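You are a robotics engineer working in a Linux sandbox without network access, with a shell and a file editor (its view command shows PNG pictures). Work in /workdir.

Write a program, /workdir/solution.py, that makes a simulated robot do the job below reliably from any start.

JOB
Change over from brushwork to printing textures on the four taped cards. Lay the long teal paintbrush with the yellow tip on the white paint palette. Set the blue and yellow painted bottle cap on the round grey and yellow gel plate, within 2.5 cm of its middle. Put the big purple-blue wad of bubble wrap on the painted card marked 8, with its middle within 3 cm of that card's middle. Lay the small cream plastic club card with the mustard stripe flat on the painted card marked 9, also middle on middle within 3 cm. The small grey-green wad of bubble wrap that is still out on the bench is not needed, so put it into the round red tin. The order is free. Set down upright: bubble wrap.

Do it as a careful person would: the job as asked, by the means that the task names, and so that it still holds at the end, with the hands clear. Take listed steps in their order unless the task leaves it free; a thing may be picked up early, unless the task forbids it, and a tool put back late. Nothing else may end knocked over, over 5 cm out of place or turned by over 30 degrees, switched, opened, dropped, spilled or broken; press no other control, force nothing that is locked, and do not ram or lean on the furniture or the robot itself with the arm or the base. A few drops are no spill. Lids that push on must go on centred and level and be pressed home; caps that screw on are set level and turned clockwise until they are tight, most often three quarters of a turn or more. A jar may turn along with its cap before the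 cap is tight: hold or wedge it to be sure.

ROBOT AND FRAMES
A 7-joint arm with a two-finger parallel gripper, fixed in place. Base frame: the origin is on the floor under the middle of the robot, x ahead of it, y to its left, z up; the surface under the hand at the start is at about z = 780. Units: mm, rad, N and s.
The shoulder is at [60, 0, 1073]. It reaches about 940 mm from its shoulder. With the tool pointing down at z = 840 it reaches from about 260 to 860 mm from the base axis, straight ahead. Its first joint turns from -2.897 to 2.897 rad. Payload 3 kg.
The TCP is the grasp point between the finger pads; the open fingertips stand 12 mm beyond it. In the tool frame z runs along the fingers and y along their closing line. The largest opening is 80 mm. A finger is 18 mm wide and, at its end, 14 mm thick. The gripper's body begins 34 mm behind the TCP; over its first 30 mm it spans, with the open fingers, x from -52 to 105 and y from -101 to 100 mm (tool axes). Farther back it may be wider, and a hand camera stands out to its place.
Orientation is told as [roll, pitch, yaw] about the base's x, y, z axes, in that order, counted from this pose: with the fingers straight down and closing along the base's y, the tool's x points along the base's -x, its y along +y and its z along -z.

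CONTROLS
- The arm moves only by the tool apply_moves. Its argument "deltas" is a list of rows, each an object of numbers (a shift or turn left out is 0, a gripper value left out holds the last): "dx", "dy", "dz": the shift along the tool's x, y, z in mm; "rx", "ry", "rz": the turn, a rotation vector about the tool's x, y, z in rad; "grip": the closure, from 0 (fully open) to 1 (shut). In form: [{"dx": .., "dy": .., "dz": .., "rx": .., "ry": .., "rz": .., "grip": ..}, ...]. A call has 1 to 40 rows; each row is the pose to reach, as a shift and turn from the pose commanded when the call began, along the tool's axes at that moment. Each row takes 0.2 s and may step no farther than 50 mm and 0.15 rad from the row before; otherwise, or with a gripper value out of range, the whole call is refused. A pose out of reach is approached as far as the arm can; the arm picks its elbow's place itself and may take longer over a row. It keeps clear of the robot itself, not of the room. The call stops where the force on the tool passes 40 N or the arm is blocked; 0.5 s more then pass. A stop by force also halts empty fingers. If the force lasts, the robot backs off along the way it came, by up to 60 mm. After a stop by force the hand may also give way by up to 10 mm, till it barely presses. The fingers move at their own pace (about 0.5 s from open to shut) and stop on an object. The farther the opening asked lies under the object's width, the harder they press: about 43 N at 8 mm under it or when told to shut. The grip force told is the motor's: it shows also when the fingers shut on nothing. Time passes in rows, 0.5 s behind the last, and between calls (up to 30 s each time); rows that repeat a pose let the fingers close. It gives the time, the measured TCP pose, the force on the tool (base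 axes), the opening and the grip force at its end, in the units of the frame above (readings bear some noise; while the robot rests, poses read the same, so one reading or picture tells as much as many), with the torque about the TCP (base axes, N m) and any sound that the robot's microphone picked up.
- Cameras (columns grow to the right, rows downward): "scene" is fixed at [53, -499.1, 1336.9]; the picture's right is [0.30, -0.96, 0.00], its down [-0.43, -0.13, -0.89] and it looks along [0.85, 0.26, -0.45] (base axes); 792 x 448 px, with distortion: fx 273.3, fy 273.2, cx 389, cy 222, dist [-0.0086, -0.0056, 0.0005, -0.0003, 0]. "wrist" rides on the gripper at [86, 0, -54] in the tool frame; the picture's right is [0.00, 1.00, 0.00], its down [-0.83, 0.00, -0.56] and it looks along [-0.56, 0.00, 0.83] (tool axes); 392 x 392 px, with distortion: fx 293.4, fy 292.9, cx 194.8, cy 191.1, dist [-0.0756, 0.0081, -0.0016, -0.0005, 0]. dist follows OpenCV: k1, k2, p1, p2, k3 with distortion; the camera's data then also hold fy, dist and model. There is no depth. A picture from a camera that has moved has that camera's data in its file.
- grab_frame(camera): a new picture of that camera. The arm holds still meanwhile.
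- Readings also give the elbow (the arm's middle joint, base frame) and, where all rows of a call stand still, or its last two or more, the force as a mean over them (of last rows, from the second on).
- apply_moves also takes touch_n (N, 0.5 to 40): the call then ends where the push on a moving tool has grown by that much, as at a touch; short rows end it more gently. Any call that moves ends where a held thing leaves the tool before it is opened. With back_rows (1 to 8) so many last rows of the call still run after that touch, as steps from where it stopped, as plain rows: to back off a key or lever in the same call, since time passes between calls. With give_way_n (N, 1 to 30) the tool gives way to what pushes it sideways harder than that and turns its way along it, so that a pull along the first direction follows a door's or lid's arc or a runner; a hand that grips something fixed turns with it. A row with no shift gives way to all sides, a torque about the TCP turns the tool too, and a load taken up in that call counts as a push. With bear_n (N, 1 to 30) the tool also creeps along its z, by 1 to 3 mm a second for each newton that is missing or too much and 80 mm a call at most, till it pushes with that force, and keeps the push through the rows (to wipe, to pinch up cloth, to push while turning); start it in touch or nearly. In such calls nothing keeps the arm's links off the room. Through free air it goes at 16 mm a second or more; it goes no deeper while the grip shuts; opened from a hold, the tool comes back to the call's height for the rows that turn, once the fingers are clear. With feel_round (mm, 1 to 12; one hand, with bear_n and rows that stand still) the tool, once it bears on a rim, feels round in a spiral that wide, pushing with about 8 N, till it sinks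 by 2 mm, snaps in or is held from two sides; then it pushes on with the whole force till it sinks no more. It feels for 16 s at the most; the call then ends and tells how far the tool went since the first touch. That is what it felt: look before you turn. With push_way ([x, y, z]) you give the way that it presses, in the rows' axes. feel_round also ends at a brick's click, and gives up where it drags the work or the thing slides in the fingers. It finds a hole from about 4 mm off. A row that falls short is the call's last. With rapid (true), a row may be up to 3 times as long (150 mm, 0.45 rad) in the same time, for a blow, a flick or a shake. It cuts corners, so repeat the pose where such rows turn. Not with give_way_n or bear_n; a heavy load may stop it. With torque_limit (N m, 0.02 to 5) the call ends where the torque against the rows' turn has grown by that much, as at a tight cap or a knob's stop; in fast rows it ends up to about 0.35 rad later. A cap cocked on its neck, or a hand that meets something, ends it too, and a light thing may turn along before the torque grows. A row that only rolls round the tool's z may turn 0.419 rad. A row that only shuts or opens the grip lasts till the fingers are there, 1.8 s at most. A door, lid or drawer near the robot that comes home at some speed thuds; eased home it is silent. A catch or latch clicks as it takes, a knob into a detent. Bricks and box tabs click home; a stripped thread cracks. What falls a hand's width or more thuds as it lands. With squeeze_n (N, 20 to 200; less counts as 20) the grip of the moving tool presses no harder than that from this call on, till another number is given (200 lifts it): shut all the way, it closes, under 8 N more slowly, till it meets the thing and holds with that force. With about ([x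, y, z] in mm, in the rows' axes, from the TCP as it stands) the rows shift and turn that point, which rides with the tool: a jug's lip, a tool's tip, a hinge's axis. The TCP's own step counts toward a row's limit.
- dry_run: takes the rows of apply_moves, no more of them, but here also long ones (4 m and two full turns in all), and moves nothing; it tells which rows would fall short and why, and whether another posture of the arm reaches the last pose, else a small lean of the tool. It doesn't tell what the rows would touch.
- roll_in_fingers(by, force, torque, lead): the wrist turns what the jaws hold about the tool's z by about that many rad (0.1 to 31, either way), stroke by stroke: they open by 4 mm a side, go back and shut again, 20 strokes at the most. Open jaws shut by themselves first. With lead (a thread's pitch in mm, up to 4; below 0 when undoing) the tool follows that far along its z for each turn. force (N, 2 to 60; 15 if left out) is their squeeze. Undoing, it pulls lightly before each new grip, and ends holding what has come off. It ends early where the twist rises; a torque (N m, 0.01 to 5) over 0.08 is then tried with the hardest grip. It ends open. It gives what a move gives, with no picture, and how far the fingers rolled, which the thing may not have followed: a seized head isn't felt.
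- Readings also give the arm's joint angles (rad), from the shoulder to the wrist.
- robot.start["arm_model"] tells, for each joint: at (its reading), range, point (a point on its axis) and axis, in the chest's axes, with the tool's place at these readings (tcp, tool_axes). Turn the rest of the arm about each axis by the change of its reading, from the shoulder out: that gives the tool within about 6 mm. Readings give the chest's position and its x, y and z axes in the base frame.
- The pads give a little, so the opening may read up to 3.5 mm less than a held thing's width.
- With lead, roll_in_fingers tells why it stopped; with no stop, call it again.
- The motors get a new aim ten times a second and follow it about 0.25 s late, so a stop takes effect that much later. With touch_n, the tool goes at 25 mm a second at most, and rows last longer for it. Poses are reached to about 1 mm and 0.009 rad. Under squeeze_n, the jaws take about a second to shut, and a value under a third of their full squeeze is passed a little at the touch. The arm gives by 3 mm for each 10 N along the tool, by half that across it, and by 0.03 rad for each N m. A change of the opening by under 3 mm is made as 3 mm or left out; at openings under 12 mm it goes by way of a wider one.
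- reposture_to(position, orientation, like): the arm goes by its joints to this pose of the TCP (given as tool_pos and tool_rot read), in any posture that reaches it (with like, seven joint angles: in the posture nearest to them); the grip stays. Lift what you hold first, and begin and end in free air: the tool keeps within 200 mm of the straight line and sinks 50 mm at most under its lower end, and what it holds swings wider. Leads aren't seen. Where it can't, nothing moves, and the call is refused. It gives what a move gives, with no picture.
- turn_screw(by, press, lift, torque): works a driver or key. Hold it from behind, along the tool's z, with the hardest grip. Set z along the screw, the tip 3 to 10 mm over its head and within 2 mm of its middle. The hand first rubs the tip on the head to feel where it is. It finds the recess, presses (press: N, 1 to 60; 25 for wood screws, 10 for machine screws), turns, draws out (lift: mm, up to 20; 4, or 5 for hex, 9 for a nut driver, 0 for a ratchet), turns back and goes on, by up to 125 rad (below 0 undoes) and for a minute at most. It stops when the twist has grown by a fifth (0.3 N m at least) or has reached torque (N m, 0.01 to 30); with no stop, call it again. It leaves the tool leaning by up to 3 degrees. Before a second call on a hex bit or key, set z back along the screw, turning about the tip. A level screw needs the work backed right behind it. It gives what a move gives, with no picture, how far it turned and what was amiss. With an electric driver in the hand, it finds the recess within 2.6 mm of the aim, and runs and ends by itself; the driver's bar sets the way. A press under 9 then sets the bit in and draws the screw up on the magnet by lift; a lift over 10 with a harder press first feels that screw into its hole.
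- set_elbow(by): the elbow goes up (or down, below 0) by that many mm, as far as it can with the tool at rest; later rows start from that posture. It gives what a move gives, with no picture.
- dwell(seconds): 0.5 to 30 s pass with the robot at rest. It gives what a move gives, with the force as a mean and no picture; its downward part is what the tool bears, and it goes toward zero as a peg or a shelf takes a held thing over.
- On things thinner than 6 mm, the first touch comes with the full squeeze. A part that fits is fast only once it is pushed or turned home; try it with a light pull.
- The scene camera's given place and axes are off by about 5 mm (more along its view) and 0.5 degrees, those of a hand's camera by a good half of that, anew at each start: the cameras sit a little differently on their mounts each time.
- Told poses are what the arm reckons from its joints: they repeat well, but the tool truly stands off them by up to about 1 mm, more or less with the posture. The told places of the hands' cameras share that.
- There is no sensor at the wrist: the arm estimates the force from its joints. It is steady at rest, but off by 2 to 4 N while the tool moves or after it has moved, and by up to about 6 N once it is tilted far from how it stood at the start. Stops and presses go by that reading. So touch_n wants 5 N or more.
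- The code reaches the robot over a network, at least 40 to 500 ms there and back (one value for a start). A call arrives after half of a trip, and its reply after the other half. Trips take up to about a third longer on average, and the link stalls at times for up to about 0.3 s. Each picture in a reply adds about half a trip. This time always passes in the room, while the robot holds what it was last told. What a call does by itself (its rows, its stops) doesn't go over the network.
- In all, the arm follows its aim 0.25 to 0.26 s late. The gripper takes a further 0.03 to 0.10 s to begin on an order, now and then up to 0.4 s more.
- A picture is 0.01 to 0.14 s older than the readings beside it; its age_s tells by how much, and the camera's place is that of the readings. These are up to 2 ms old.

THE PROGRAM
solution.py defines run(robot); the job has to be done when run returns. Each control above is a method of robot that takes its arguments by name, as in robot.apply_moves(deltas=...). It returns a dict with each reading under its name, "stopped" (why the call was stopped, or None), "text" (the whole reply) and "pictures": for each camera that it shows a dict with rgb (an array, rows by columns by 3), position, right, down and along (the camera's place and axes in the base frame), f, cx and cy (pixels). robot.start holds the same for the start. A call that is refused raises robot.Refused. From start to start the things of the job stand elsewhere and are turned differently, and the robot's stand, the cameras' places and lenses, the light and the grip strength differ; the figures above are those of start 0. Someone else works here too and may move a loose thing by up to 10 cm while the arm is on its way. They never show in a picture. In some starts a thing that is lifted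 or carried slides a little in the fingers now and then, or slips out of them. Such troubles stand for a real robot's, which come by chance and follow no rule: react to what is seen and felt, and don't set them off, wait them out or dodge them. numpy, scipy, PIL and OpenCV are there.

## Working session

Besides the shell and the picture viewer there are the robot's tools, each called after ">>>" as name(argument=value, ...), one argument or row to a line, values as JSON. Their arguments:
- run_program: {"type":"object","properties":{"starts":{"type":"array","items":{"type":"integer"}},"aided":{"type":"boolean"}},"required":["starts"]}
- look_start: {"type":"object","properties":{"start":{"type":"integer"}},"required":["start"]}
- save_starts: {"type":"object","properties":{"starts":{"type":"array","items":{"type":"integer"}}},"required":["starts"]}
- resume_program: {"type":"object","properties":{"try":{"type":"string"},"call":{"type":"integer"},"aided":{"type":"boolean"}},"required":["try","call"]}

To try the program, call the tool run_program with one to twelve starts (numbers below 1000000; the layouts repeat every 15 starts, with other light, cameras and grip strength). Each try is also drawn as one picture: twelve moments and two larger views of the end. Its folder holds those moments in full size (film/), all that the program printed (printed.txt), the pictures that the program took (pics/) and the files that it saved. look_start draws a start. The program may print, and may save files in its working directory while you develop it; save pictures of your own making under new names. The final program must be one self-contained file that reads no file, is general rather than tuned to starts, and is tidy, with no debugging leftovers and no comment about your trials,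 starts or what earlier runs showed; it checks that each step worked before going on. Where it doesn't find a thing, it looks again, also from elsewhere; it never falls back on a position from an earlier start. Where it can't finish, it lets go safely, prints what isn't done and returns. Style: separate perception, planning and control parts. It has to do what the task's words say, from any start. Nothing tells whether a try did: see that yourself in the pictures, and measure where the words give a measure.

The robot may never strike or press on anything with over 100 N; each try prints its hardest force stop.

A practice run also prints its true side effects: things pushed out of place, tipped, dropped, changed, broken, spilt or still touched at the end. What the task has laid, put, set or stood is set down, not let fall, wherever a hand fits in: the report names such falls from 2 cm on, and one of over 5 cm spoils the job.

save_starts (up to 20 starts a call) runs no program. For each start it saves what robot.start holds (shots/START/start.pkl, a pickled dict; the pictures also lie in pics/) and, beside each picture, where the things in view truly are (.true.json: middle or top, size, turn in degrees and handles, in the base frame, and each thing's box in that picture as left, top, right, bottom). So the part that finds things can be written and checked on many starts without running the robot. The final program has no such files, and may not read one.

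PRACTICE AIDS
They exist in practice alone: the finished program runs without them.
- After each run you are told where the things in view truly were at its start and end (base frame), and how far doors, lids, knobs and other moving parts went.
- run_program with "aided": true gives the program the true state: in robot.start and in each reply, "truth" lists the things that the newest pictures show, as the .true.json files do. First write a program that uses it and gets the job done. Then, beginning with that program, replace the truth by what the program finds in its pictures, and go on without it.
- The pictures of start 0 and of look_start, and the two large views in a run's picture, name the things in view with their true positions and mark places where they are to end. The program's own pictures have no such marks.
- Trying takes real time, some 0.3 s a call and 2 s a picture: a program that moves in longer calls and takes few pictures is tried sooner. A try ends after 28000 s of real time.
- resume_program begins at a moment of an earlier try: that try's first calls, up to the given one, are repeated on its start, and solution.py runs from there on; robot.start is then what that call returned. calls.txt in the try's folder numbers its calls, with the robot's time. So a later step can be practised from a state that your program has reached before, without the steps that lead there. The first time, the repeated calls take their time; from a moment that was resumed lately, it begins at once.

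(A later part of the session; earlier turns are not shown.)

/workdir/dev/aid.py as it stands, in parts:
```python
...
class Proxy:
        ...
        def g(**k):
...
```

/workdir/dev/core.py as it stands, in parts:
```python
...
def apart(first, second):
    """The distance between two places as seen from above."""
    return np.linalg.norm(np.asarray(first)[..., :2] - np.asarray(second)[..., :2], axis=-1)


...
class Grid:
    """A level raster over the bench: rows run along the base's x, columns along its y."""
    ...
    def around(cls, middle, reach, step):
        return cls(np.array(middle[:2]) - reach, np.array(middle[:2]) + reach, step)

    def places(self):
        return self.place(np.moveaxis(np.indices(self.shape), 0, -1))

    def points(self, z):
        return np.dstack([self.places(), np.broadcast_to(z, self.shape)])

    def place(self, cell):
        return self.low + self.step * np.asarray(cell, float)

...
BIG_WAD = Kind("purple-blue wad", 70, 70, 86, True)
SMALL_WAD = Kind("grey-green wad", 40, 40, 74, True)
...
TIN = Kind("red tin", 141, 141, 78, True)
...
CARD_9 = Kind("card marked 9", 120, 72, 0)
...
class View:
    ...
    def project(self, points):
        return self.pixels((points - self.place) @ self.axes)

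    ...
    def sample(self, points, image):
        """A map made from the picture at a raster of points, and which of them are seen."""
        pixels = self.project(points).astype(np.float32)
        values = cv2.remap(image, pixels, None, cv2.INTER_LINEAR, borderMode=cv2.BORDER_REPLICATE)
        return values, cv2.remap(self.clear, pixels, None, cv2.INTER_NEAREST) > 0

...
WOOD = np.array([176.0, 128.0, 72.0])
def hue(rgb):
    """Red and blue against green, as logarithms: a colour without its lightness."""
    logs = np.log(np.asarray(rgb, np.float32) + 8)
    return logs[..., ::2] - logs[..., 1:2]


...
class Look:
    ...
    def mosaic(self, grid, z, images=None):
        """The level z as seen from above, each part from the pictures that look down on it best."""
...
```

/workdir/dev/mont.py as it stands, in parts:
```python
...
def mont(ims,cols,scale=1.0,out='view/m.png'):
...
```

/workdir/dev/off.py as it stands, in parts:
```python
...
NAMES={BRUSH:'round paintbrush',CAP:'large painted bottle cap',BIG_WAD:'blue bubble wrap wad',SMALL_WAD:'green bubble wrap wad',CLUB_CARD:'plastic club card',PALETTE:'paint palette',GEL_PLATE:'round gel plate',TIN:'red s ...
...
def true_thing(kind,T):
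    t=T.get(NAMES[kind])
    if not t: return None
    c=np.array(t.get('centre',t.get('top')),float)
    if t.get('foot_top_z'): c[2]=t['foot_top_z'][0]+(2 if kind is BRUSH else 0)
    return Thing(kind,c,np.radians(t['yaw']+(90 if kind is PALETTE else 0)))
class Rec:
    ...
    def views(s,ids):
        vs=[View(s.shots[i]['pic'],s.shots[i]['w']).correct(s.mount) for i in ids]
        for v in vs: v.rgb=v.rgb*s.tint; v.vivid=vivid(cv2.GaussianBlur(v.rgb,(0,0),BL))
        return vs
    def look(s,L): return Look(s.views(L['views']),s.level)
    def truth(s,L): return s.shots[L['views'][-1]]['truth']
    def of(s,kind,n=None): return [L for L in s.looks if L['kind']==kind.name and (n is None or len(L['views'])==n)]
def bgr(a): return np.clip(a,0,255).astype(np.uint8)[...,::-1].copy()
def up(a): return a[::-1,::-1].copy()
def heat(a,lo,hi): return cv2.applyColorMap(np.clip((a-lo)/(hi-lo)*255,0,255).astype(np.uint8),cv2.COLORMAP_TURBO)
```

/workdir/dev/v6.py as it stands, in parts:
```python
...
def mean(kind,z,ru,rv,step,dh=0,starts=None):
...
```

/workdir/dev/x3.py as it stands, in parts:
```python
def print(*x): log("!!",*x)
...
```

View /workdir/start0/pics/000_scene.png

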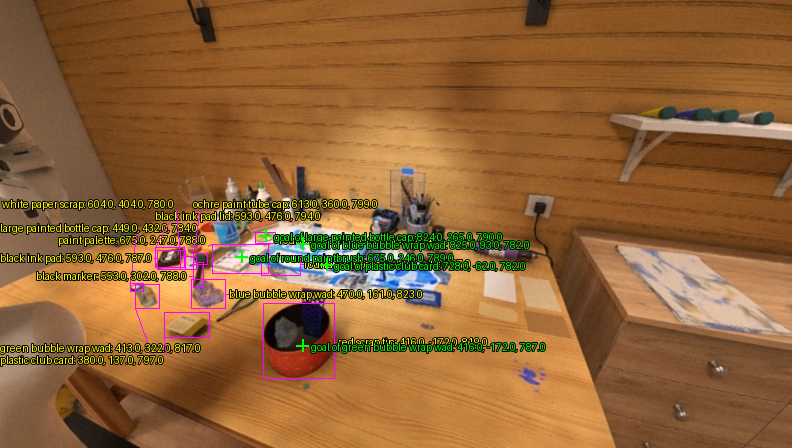

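```bash
cd /workdir && cat dev/mont.py dev/w2.py dev/w3.py; ls runs | tr '\n' ' '
```

```text
import sys, cv2, numpy as np, glob
def mont(ims,cols,scale=1.0,out='view/m.png'):
    ims=[cv2.resize(i,None,fx=scale,fy=scale,interpolation=cv2.INTER_CUBIC if scale>1 else cv2.INTER_AREA) if scale!=1 else i for i in ims]
    ims=[cv2.cvtColor(i,cv2.COLOR_GRAY2BGR) if i.ndim==2 else i for i in ims]
    h=max(i.shape[0] for i in ims); w=max(i.shape[1] for i in ims)
    rows=(len(ims)+cols-1)//cols
    M=np.zeros((rows*h,cols*w,3),np.uint8)
    for k,i in enumerate(ims):
        M[k//cols*h:k//cols*h+i.shape[0],k%cols*w:k%cols*w+i.shape[1]]=i
    cv2.imwrite(out,M)
if __name__=='__main__':
    ims=[]
    for f in sys.argv[3:]:
        i=cv2.imread(f); cv2.putText(i,f.split('/')[-1][:-4],(2,12),0,0.4,(255,255,255)); ims.append(i)
    mont(ims,int(sys.argv[1]),float(sys.argv[2]))
exec(open('/workdir/dev/off.py').read())
cv2.setNumThreads(1)
import dataclasses
RS=[Rec(d) for d in sorted(glob.glob('runs/01[014]*'))]
FACE={BRUSH:2.5,CAP:9,CLUB_CARD:1,PALETTE:10,GEL_PLATE:5,TIN:78,CARD_8:0,CARD_9:0}
for kind in [k for k in SKETCHES if any(a in k.name for a in sys.argv[1].split(','))]:
    sk=SKETCHES[kind]; fit=SketchFit(sk); S=0; N=1e-9
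    for R in RS:
        Ls=R.of(kind,5)
        for L in [Ls[0]]+([Ls[-1]] if kind in (BRUSH,CAP,CLUB_CARD) else []):
            th=true_thing(kind,R.truth(L)); pose=np.array([*th.foot[:2],th.foot[2]+FACE[kind],th.heading])
            for v in R.views(L['views']):
                used,own,_=fit.parts(v,pose)
                m=np.zeros(fit.colour.shape); m[used]=own; S=S+m; N=N+used[...,None]
    M=S/N; used=fit.inside
    def build(x):
        ps=[]
        for p,q in zip(sk.patches,x.reshape(-1,8)):
            ps.append(Patch(p.is_oval,tuple(q[:3]*10),tuple(q[3:5]),tuple(q[5:7]),q[7]*5))
        return Sketch(sk.grain,*ps)
    x0=np.array([[*np.array(p.colour)/10,*p.middle,*p.size,p.degrees/5] for p in sk.patches],float).ravel()
    def res(x): return np.append((build(x).paint(fit.places,1.3*fit.step)[0]-M)[used].ravel()/np.sqrt(used.sum()),(x-x0)*0.25)
    r=optimize.least_squares(res,x0)
    print(kind.name,np.linalg.norm(res(x0)),np.linalg.norm(r.fun))
    for p in build(r.x).patches: print('   ','oval' if p.is_oval else 'box',np.round(p.colour),np.round(p.middle,1),np.round(p.size,1),round(p.degrees))
    pickle.dump((M,sk.paint(fit.places,1.3*fit.step)[0],build(r.x).paint(fit.places,1.3*fit.step)[0]),open(f'/tmp/{kind.name}.pkl','wb'))
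exec(open('/workdir/dev/off.py').read())
# mean hue of the wads' middle, and of what was there before / around
for kind in (BIG_WAD,SMALL_WAD):
  for which in (0,-1):
    out=[]
    for d in sorted(glob.glob('runs/01[014]*')):
        R=Rec(d); L=R.of(kind,5)[which]; t=R.truth(L)[NAMES[kind]]; c=np.array(t['centre'],float)
        g=Grid.around(c,kind.width*0.25,1.0); hs=[]
        for v in R.views(L['views']):
            val=v.sample(g.points(c[2]),cv2.GaussianBlur(v.rgb,(0,0),1.5))[0]; h=hue(val).reshape(-1,2); hs.append([*h.mean(0),*h.std(0),val[...,1].mean()])
        out.append(np.mean(hs,0))
    print(kind.name,which); print(np.percentile(out,[0,50,100],axis=0))
R=Rec('runs/014_start27')
ims=[]
for d in ('014_start27','011_start21','014_start28','014_start25'):
    R=Rec('runs/'+d); c=true_thing(CARD_8,R.truth(R.looks[0])).foot; g=Grid.around(c,80,0.8)
    back=R.look(R.looks[0]).mosaic(g,782)[0]; L=R.of(BIG_WAD,5)[-1]; v=R.views(L['views'])[0]; now=v.sample(g.points(782),v.rgb)[0]
    dh=hue(cv2.GaussianBlur(now,(0,0),3))-hue(cv2.GaussianBlur(back,(0,0),3)); dl=np.log(cv2.GaussianBlur(now,(0,0),3)[...,1]/cv2.GaussianBlur(back,(0,0),3)[...,1])
    ims+=[bgr(back),bgr(now),heat(dh[...,0],-0.6,0.6),heat(dh[...,1],-0.6,0.6),heat(dl-np.median(dl),-0.6,0.6)]
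mont(ims,5)
002_start0 003_start9 004_start9 005_start9 006_start3 006_start5 007_start3 007_start5 007_start7 008_start0 009_start12 010_start15 010_start19 011_start16 011_start17 011_start18 011_start20 011_start21 011_start22 011_start23 011_start34 012_start17 013_start17 014_start24 014_start25 014_start26 014_start27 014_start28 014_start29 015_start21 015_start23 016_start21 016_start23 017_start21 017_start23 017_start26 017_start28 
```

```bash
cd /workdir && cat > dev/y1.py <<'E'
exec(open('/workdir/dev/off.py').read())
def crop(R,v,c,r=75,n=150):
    p=v.project(np.array(c,float)[None])[0]; d=np.linalg.norm(v.place-c); s=r*293/d
    M=np.array([[2*s/n,0,p[0]-s],[0,2*s/n,p[1]-s]]); return bgr(cv2.warpAffine(v.rgb,M,(n,n),flags=cv2.INTER_CUBIC|cv2.WARP_INVERSE_MAP))
ims=[]
for d in ('017_start21','017_start23','017_start26','017_start28'):
    R=Rec('runs/'+d)
    for kind in (BIG_WAD,SMALL_WAD):
        Ls=[L for L in R.of(kind) if len(L['views'])<13]
        row=[]
        for L in Ls:
            c=R.truth(L)[NAMES[kind]]['centre']; row.append(crop(R,R.views(L['views'][:1])[0],c,r=80 if kind is BIG_WAD else 65,n=130))
        ims+=(row+[np.zeros((130,130,3),np.uint8)]*8)[:7]
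mont(ims,7)
E
python3 dev/y1.py
```

```text
(no output)
```

View /workdir/view/m.png

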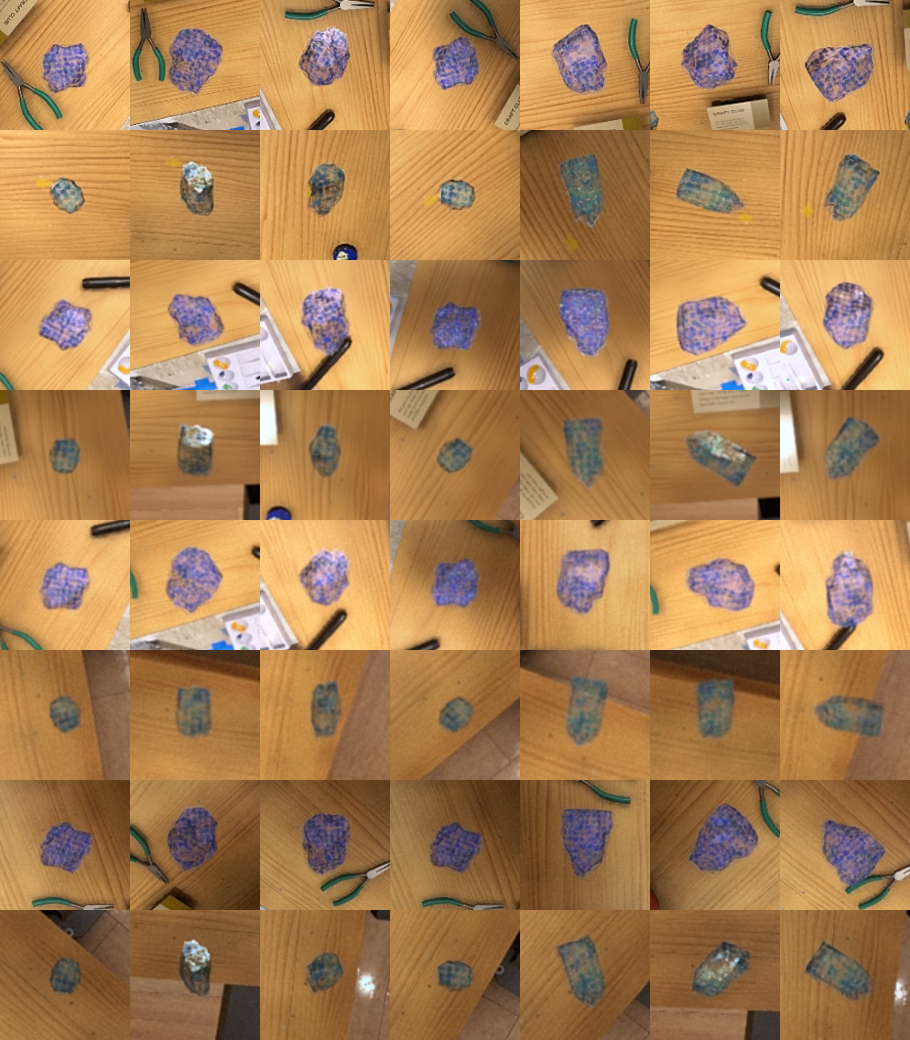

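```bash
cd /workdir && cat > dev/y2.py <<'E'
exec(open('/workdir/dev/off.py').read())
ims=[]
for d in ('014_start27','011_start21','014_start28','014_start25','011_start16','011_start23','010_start19'):
    R=Rec('runs/'+d)
    L=R.of(BIG_WAD,5)[-1]; c=np.array(R.truth(L)[NAMES[BIG_WAD]]['centre'],float); g=Grid.around(c,90,1.2); v=R.views(L['views'])[0]
    now=v.sample(g.points(c[2]),v.rgb)[0]; h=hue(cv2.GaussianBlur(now,(0,0),2.5))
    ims+=[bgr(now),heat(h@[0.825,0.565],-0.3,0.3),heat(h[...,1],-0.8,0.8)]
    L=R.of(SMALL_WAD,5)[-1]; c=np.array(R.truth(L)[NAMES[SMALL_WAD]]['centre'],float); g=Grid.around(c,90,1.2); v=R.views(L['views'])[0]
    now=v.sample(g.points(c[2]),v.rgb)[0]; h=hue(cv2.GaussianBlur(now,(0,0),2.5))
    ims+=[bgr(now*1.5),heat(h[...,0],-0.5,0.5),heat(h[...,1],-0.5,0.5)]
mont(ims,6)
E
python3 dev/y2.py
```

```text
(no output)
```

View /workdir/view/m.png

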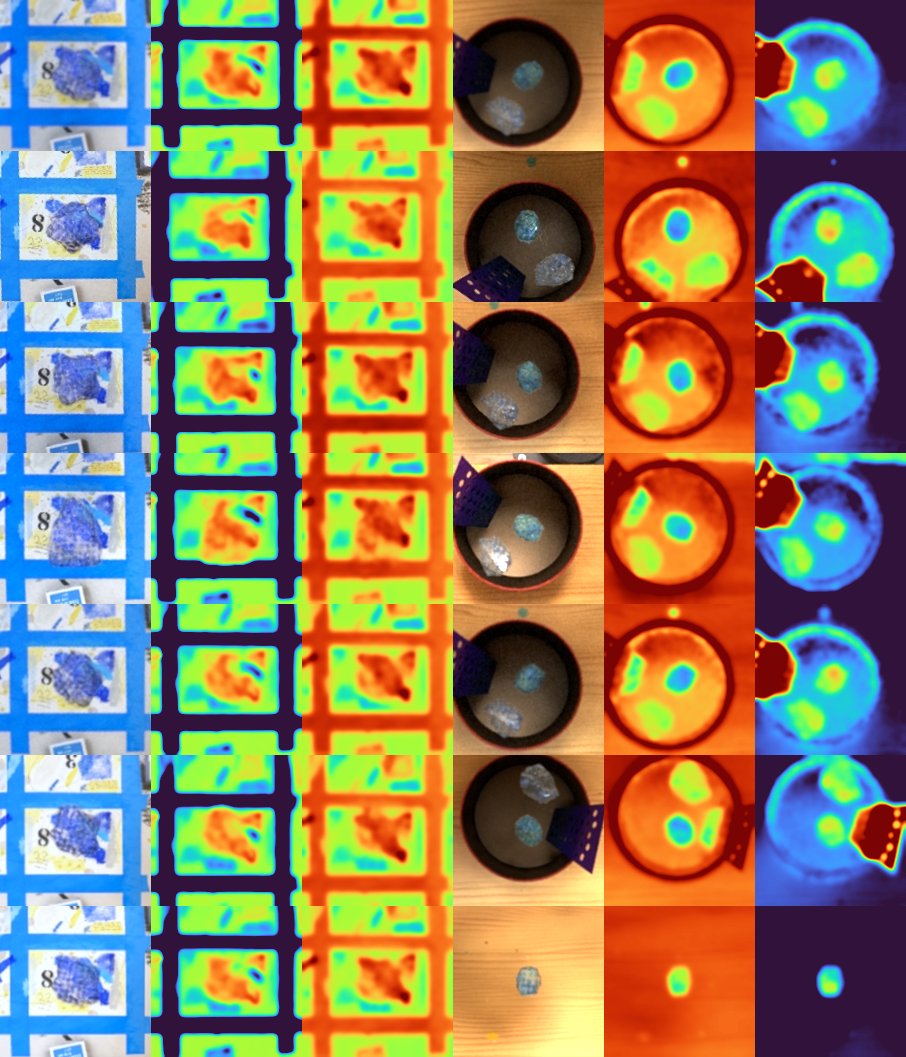

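```bash
cd /workdir && cat > dev/y3.py <<'E'
exec(open('/workdir/dev/off.py').read())
ims=[]
for d in ('014_start27','011_start21','014_start28','011_start16'):
    R=Rec('runs/'+d); look=R.look(R.looks[0]); g=Grid((150,-450),(1050,750),2.0)
    m,seen=look.mosaic(g,R.level+2)
    other=(np.linalg.norm(hue(cv2.GaussianBlur(m,(0,0),5))-hue(WOOD),axis=-1)>0.2)&seen
    core=ndimage.distance_transform_edt(ndimage.binary_fill_holes(other))*2>105
    mat=ndimage.distance_transform_edt(~core)*2<115
    ims+=[up(bgr(m)),up(bgr(np.where(mat[...,None],m,WOOD)))]
mont(ims,2,0.7)
E
python3 dev/y3.py
```

```text
(no output)
```

View /workdir/view/m.png

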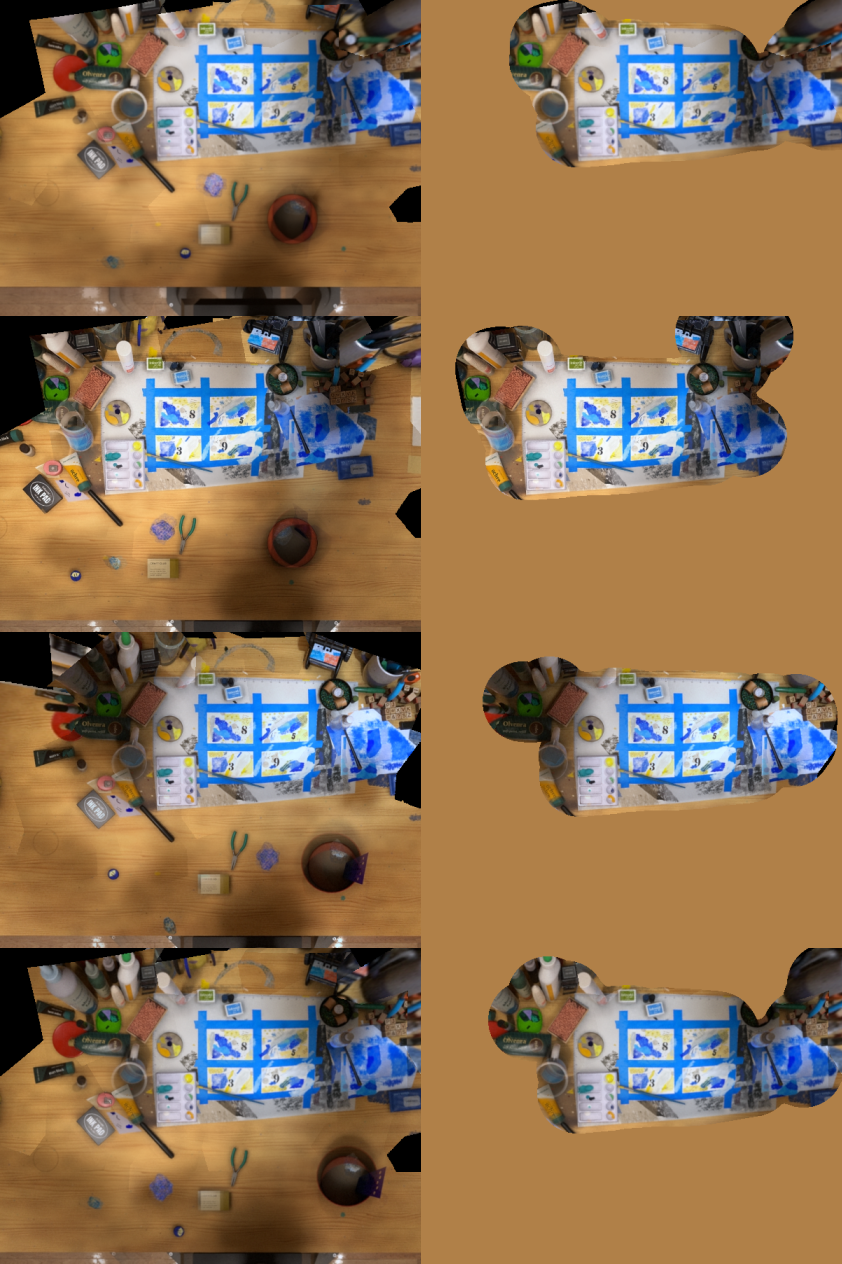

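```bash
cd /workdir && cat > dev/y4.py <<'E'
exec(open('/workdir/dev/off.py').read())
D={BIG_WAD:[],SMALL_WAD:[]}; floor=[]
for d in sorted(glob.glob('runs/01[014]*')):
    R=Rec(d); look=R.look(R.looks[0])
    for kind in D:
        for which in (0,-1):
            L=R.of(kind,5)[which]; t=R.truth(L)[NAMES[kind]]; c=np.array(t['centre'],float)
            tin=true_thing(TIN,R.truth(L)); intin=apart(tin.foot,c)<60
            onmat=c[0]>true_thing(CARD_9,R.truth(L)).foot[0]-100
            for v in R.views(L['views']):
                cc=v.place+(c-v.place)*(782-v.place[2])/(c[2]-v.place[2])
                g=Grid.around(cc,50,2.0); r=apart(g.places(),cc)
                now=cv2.GaussianBlur(v.sample(g.points(782),v.rgb)[0],(0,0),1.2)
                if onmat: B=cv2.GaussianBlur(look.mosaic(g,782)[0],(0,0),1.2)
                elif intin: B=np.zeros_like(now)-1; floor.append(np.median(now[(r>26)&(r<34)],0))
                else: B=np.zeros_like(now)+WOOD
                m=r<kind.width*0.33
                D[kind].append(np.hstack([now[m],B[m],np.full((m.sum(),1),2 if onmat else 1 if intin else 0)]))
floor=np.array(floor); print('floor',np.percentile(floor,[5,50,95],axis=0),np.percentile(hue(floor),[5,50,95],axis=0))
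for kind in D:
    X=np.vstack(D[kind]); X[X[:,6]==1,3:6]=np.median(floor,0)
    def res(p): return (hue(np.abs(p[:3])*100+np.array([p[3],p[4],p[5]])*X[::7,3:6])-hue(X[::7,:3])).ravel()
    r=optimize.least_squares(lambda p:np.append(res(p),(p-[.6,.6,.9,.3,.3,.3])*[0,3,0,3,3,3]),[.6,.6,.9,.3,.3,.3],loss='soft_l1',f_scale=0.1); print(kind.name,r.x)
    for w in range(3):
        m=X[::7,6]==w
        if m.any(): e=res(r.x).reshape(-1,2)[m]; print(w,e.mean(0),e.std(0),np.median(X[::7][m,:6],0), np.percentile(X[::7][m,1],[5,95]))
    def res(p): return (hue(np.abs(p[:3])*100+p[3]*X[::7,3:6])-hue(X[::7,:3])).ravel()
    r=optimize.least_squares(lambda p:np.append(res(p),(p-[.6,.6,.9,.3])*[0,3,0,0]),[.6,.6,.9,.3],loss='soft_l1',f_scale=0.1); print(kind.name,r.x)
    for w in range(3):
        m=X[::7,6]==w
        if m.any(): e=res(r.x).reshape(-1,2)[m]; print(w,e.mean(0),e.std(0))
E
python3 dev/y4.py
```

```text
floor [[31.95 22.31 12.23]
 [44.39 33.25 22.21]
 [78.52 63.72 47.94]] [[ 0.13 -0.41]
 [ 0.24 -0.31]
 [ 0.3  -0.17]]
purple-blue wad [0.6  0.61 0.91 0.25 0.28 0.36]
0 [-0.02 -0.14] [0.05 0.08] [121.81 111.06 155.54 176.   128.    72.  ] [ 65.33 156.7 ]
2 [ 0.01 -0.01] [0.04 0.06] [106.37 128.97 211.46 108.   172.63 237.86] [ 99.89 166.86]
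purple-blue wad [0.55 0.59 1.07 0.29]
0 [-0.01 -0.05] [0.05 0.08]
2 [ 0.01 -0.01] [0.05 0.06]
grey-green wad [0.6 0.6 0.9 0.3 0.3 0.3]
0 [0.17 0.19] [0.08 0.09] [107.67 110.65  99.81 176.   128.    72.  ] [ 77.76 189.79]
1 [0.28 0.28] [0.06 0.08] [52.46 68.12 68.45 44.39 33.25 22.21] [ 51.29 113.14]
grey-green wad [0.6 0.6 0.9 0.3]
0 [0.17 0.19] [0.08 0.09]
1 [0.28 0.28] [0.06 0.08]
```

```bash
cd /workdir && sed -i "s/loss='soft_l1',f_scale=0.1)/loss='soft_l1',f_scale=0.1,diff_step=1e-2)/" dev/y4.py && python3 dev/y4.py
```

```text
floor [[31.95 22.31 12.23]
 [44.39 33.25 22.21]
 [78.52 63.72 47.94]] [[ 0.13 -0.41]
 [ 0.24 -0.31]
 [ 0.3  -0.17]]
purple-blue wad [0.61 0.63 1.2  0.27 0.29 0.26]
0 [-0.02  0.  ] [0.05 0.08] [121.81 111.06 155.54 176.   128.    72.  ] [ 65.33 156.7 ]
2 [ 0.02 -0.  ] [0.04 0.06] [106.37 128.97 211.46 108.   172.63 237.86] [ 99.89 166.86]
purple-blue wad [0.56 0.6  1.09 0.25]
0 [-0.02 -0.01] [0.05 0.08]
2 [0.02 0.  ] [0.04 0.06]
grey-green wad [0.4  0.61 0.62 0.28 0.25 0.33]
0 [-0.  0.] [0.08 0.09] [107.67 110.65  99.81 176.   128.    72.  ] [ 77.76 189.79]
1 [ 0. -0.] [0.06 0.08] [52.46 68.12 68.45 44.39 33.25 22.21] [ 51.29 113.14]
grey-green wad [0.41 0.6  0.65 0.26]
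0 [-0.02 -0.03] [0.08 0.09]
1 [0.01 0.02] [0.06 0.08]<string>:298: RuntimeWarning: invalid value encountered in log
```

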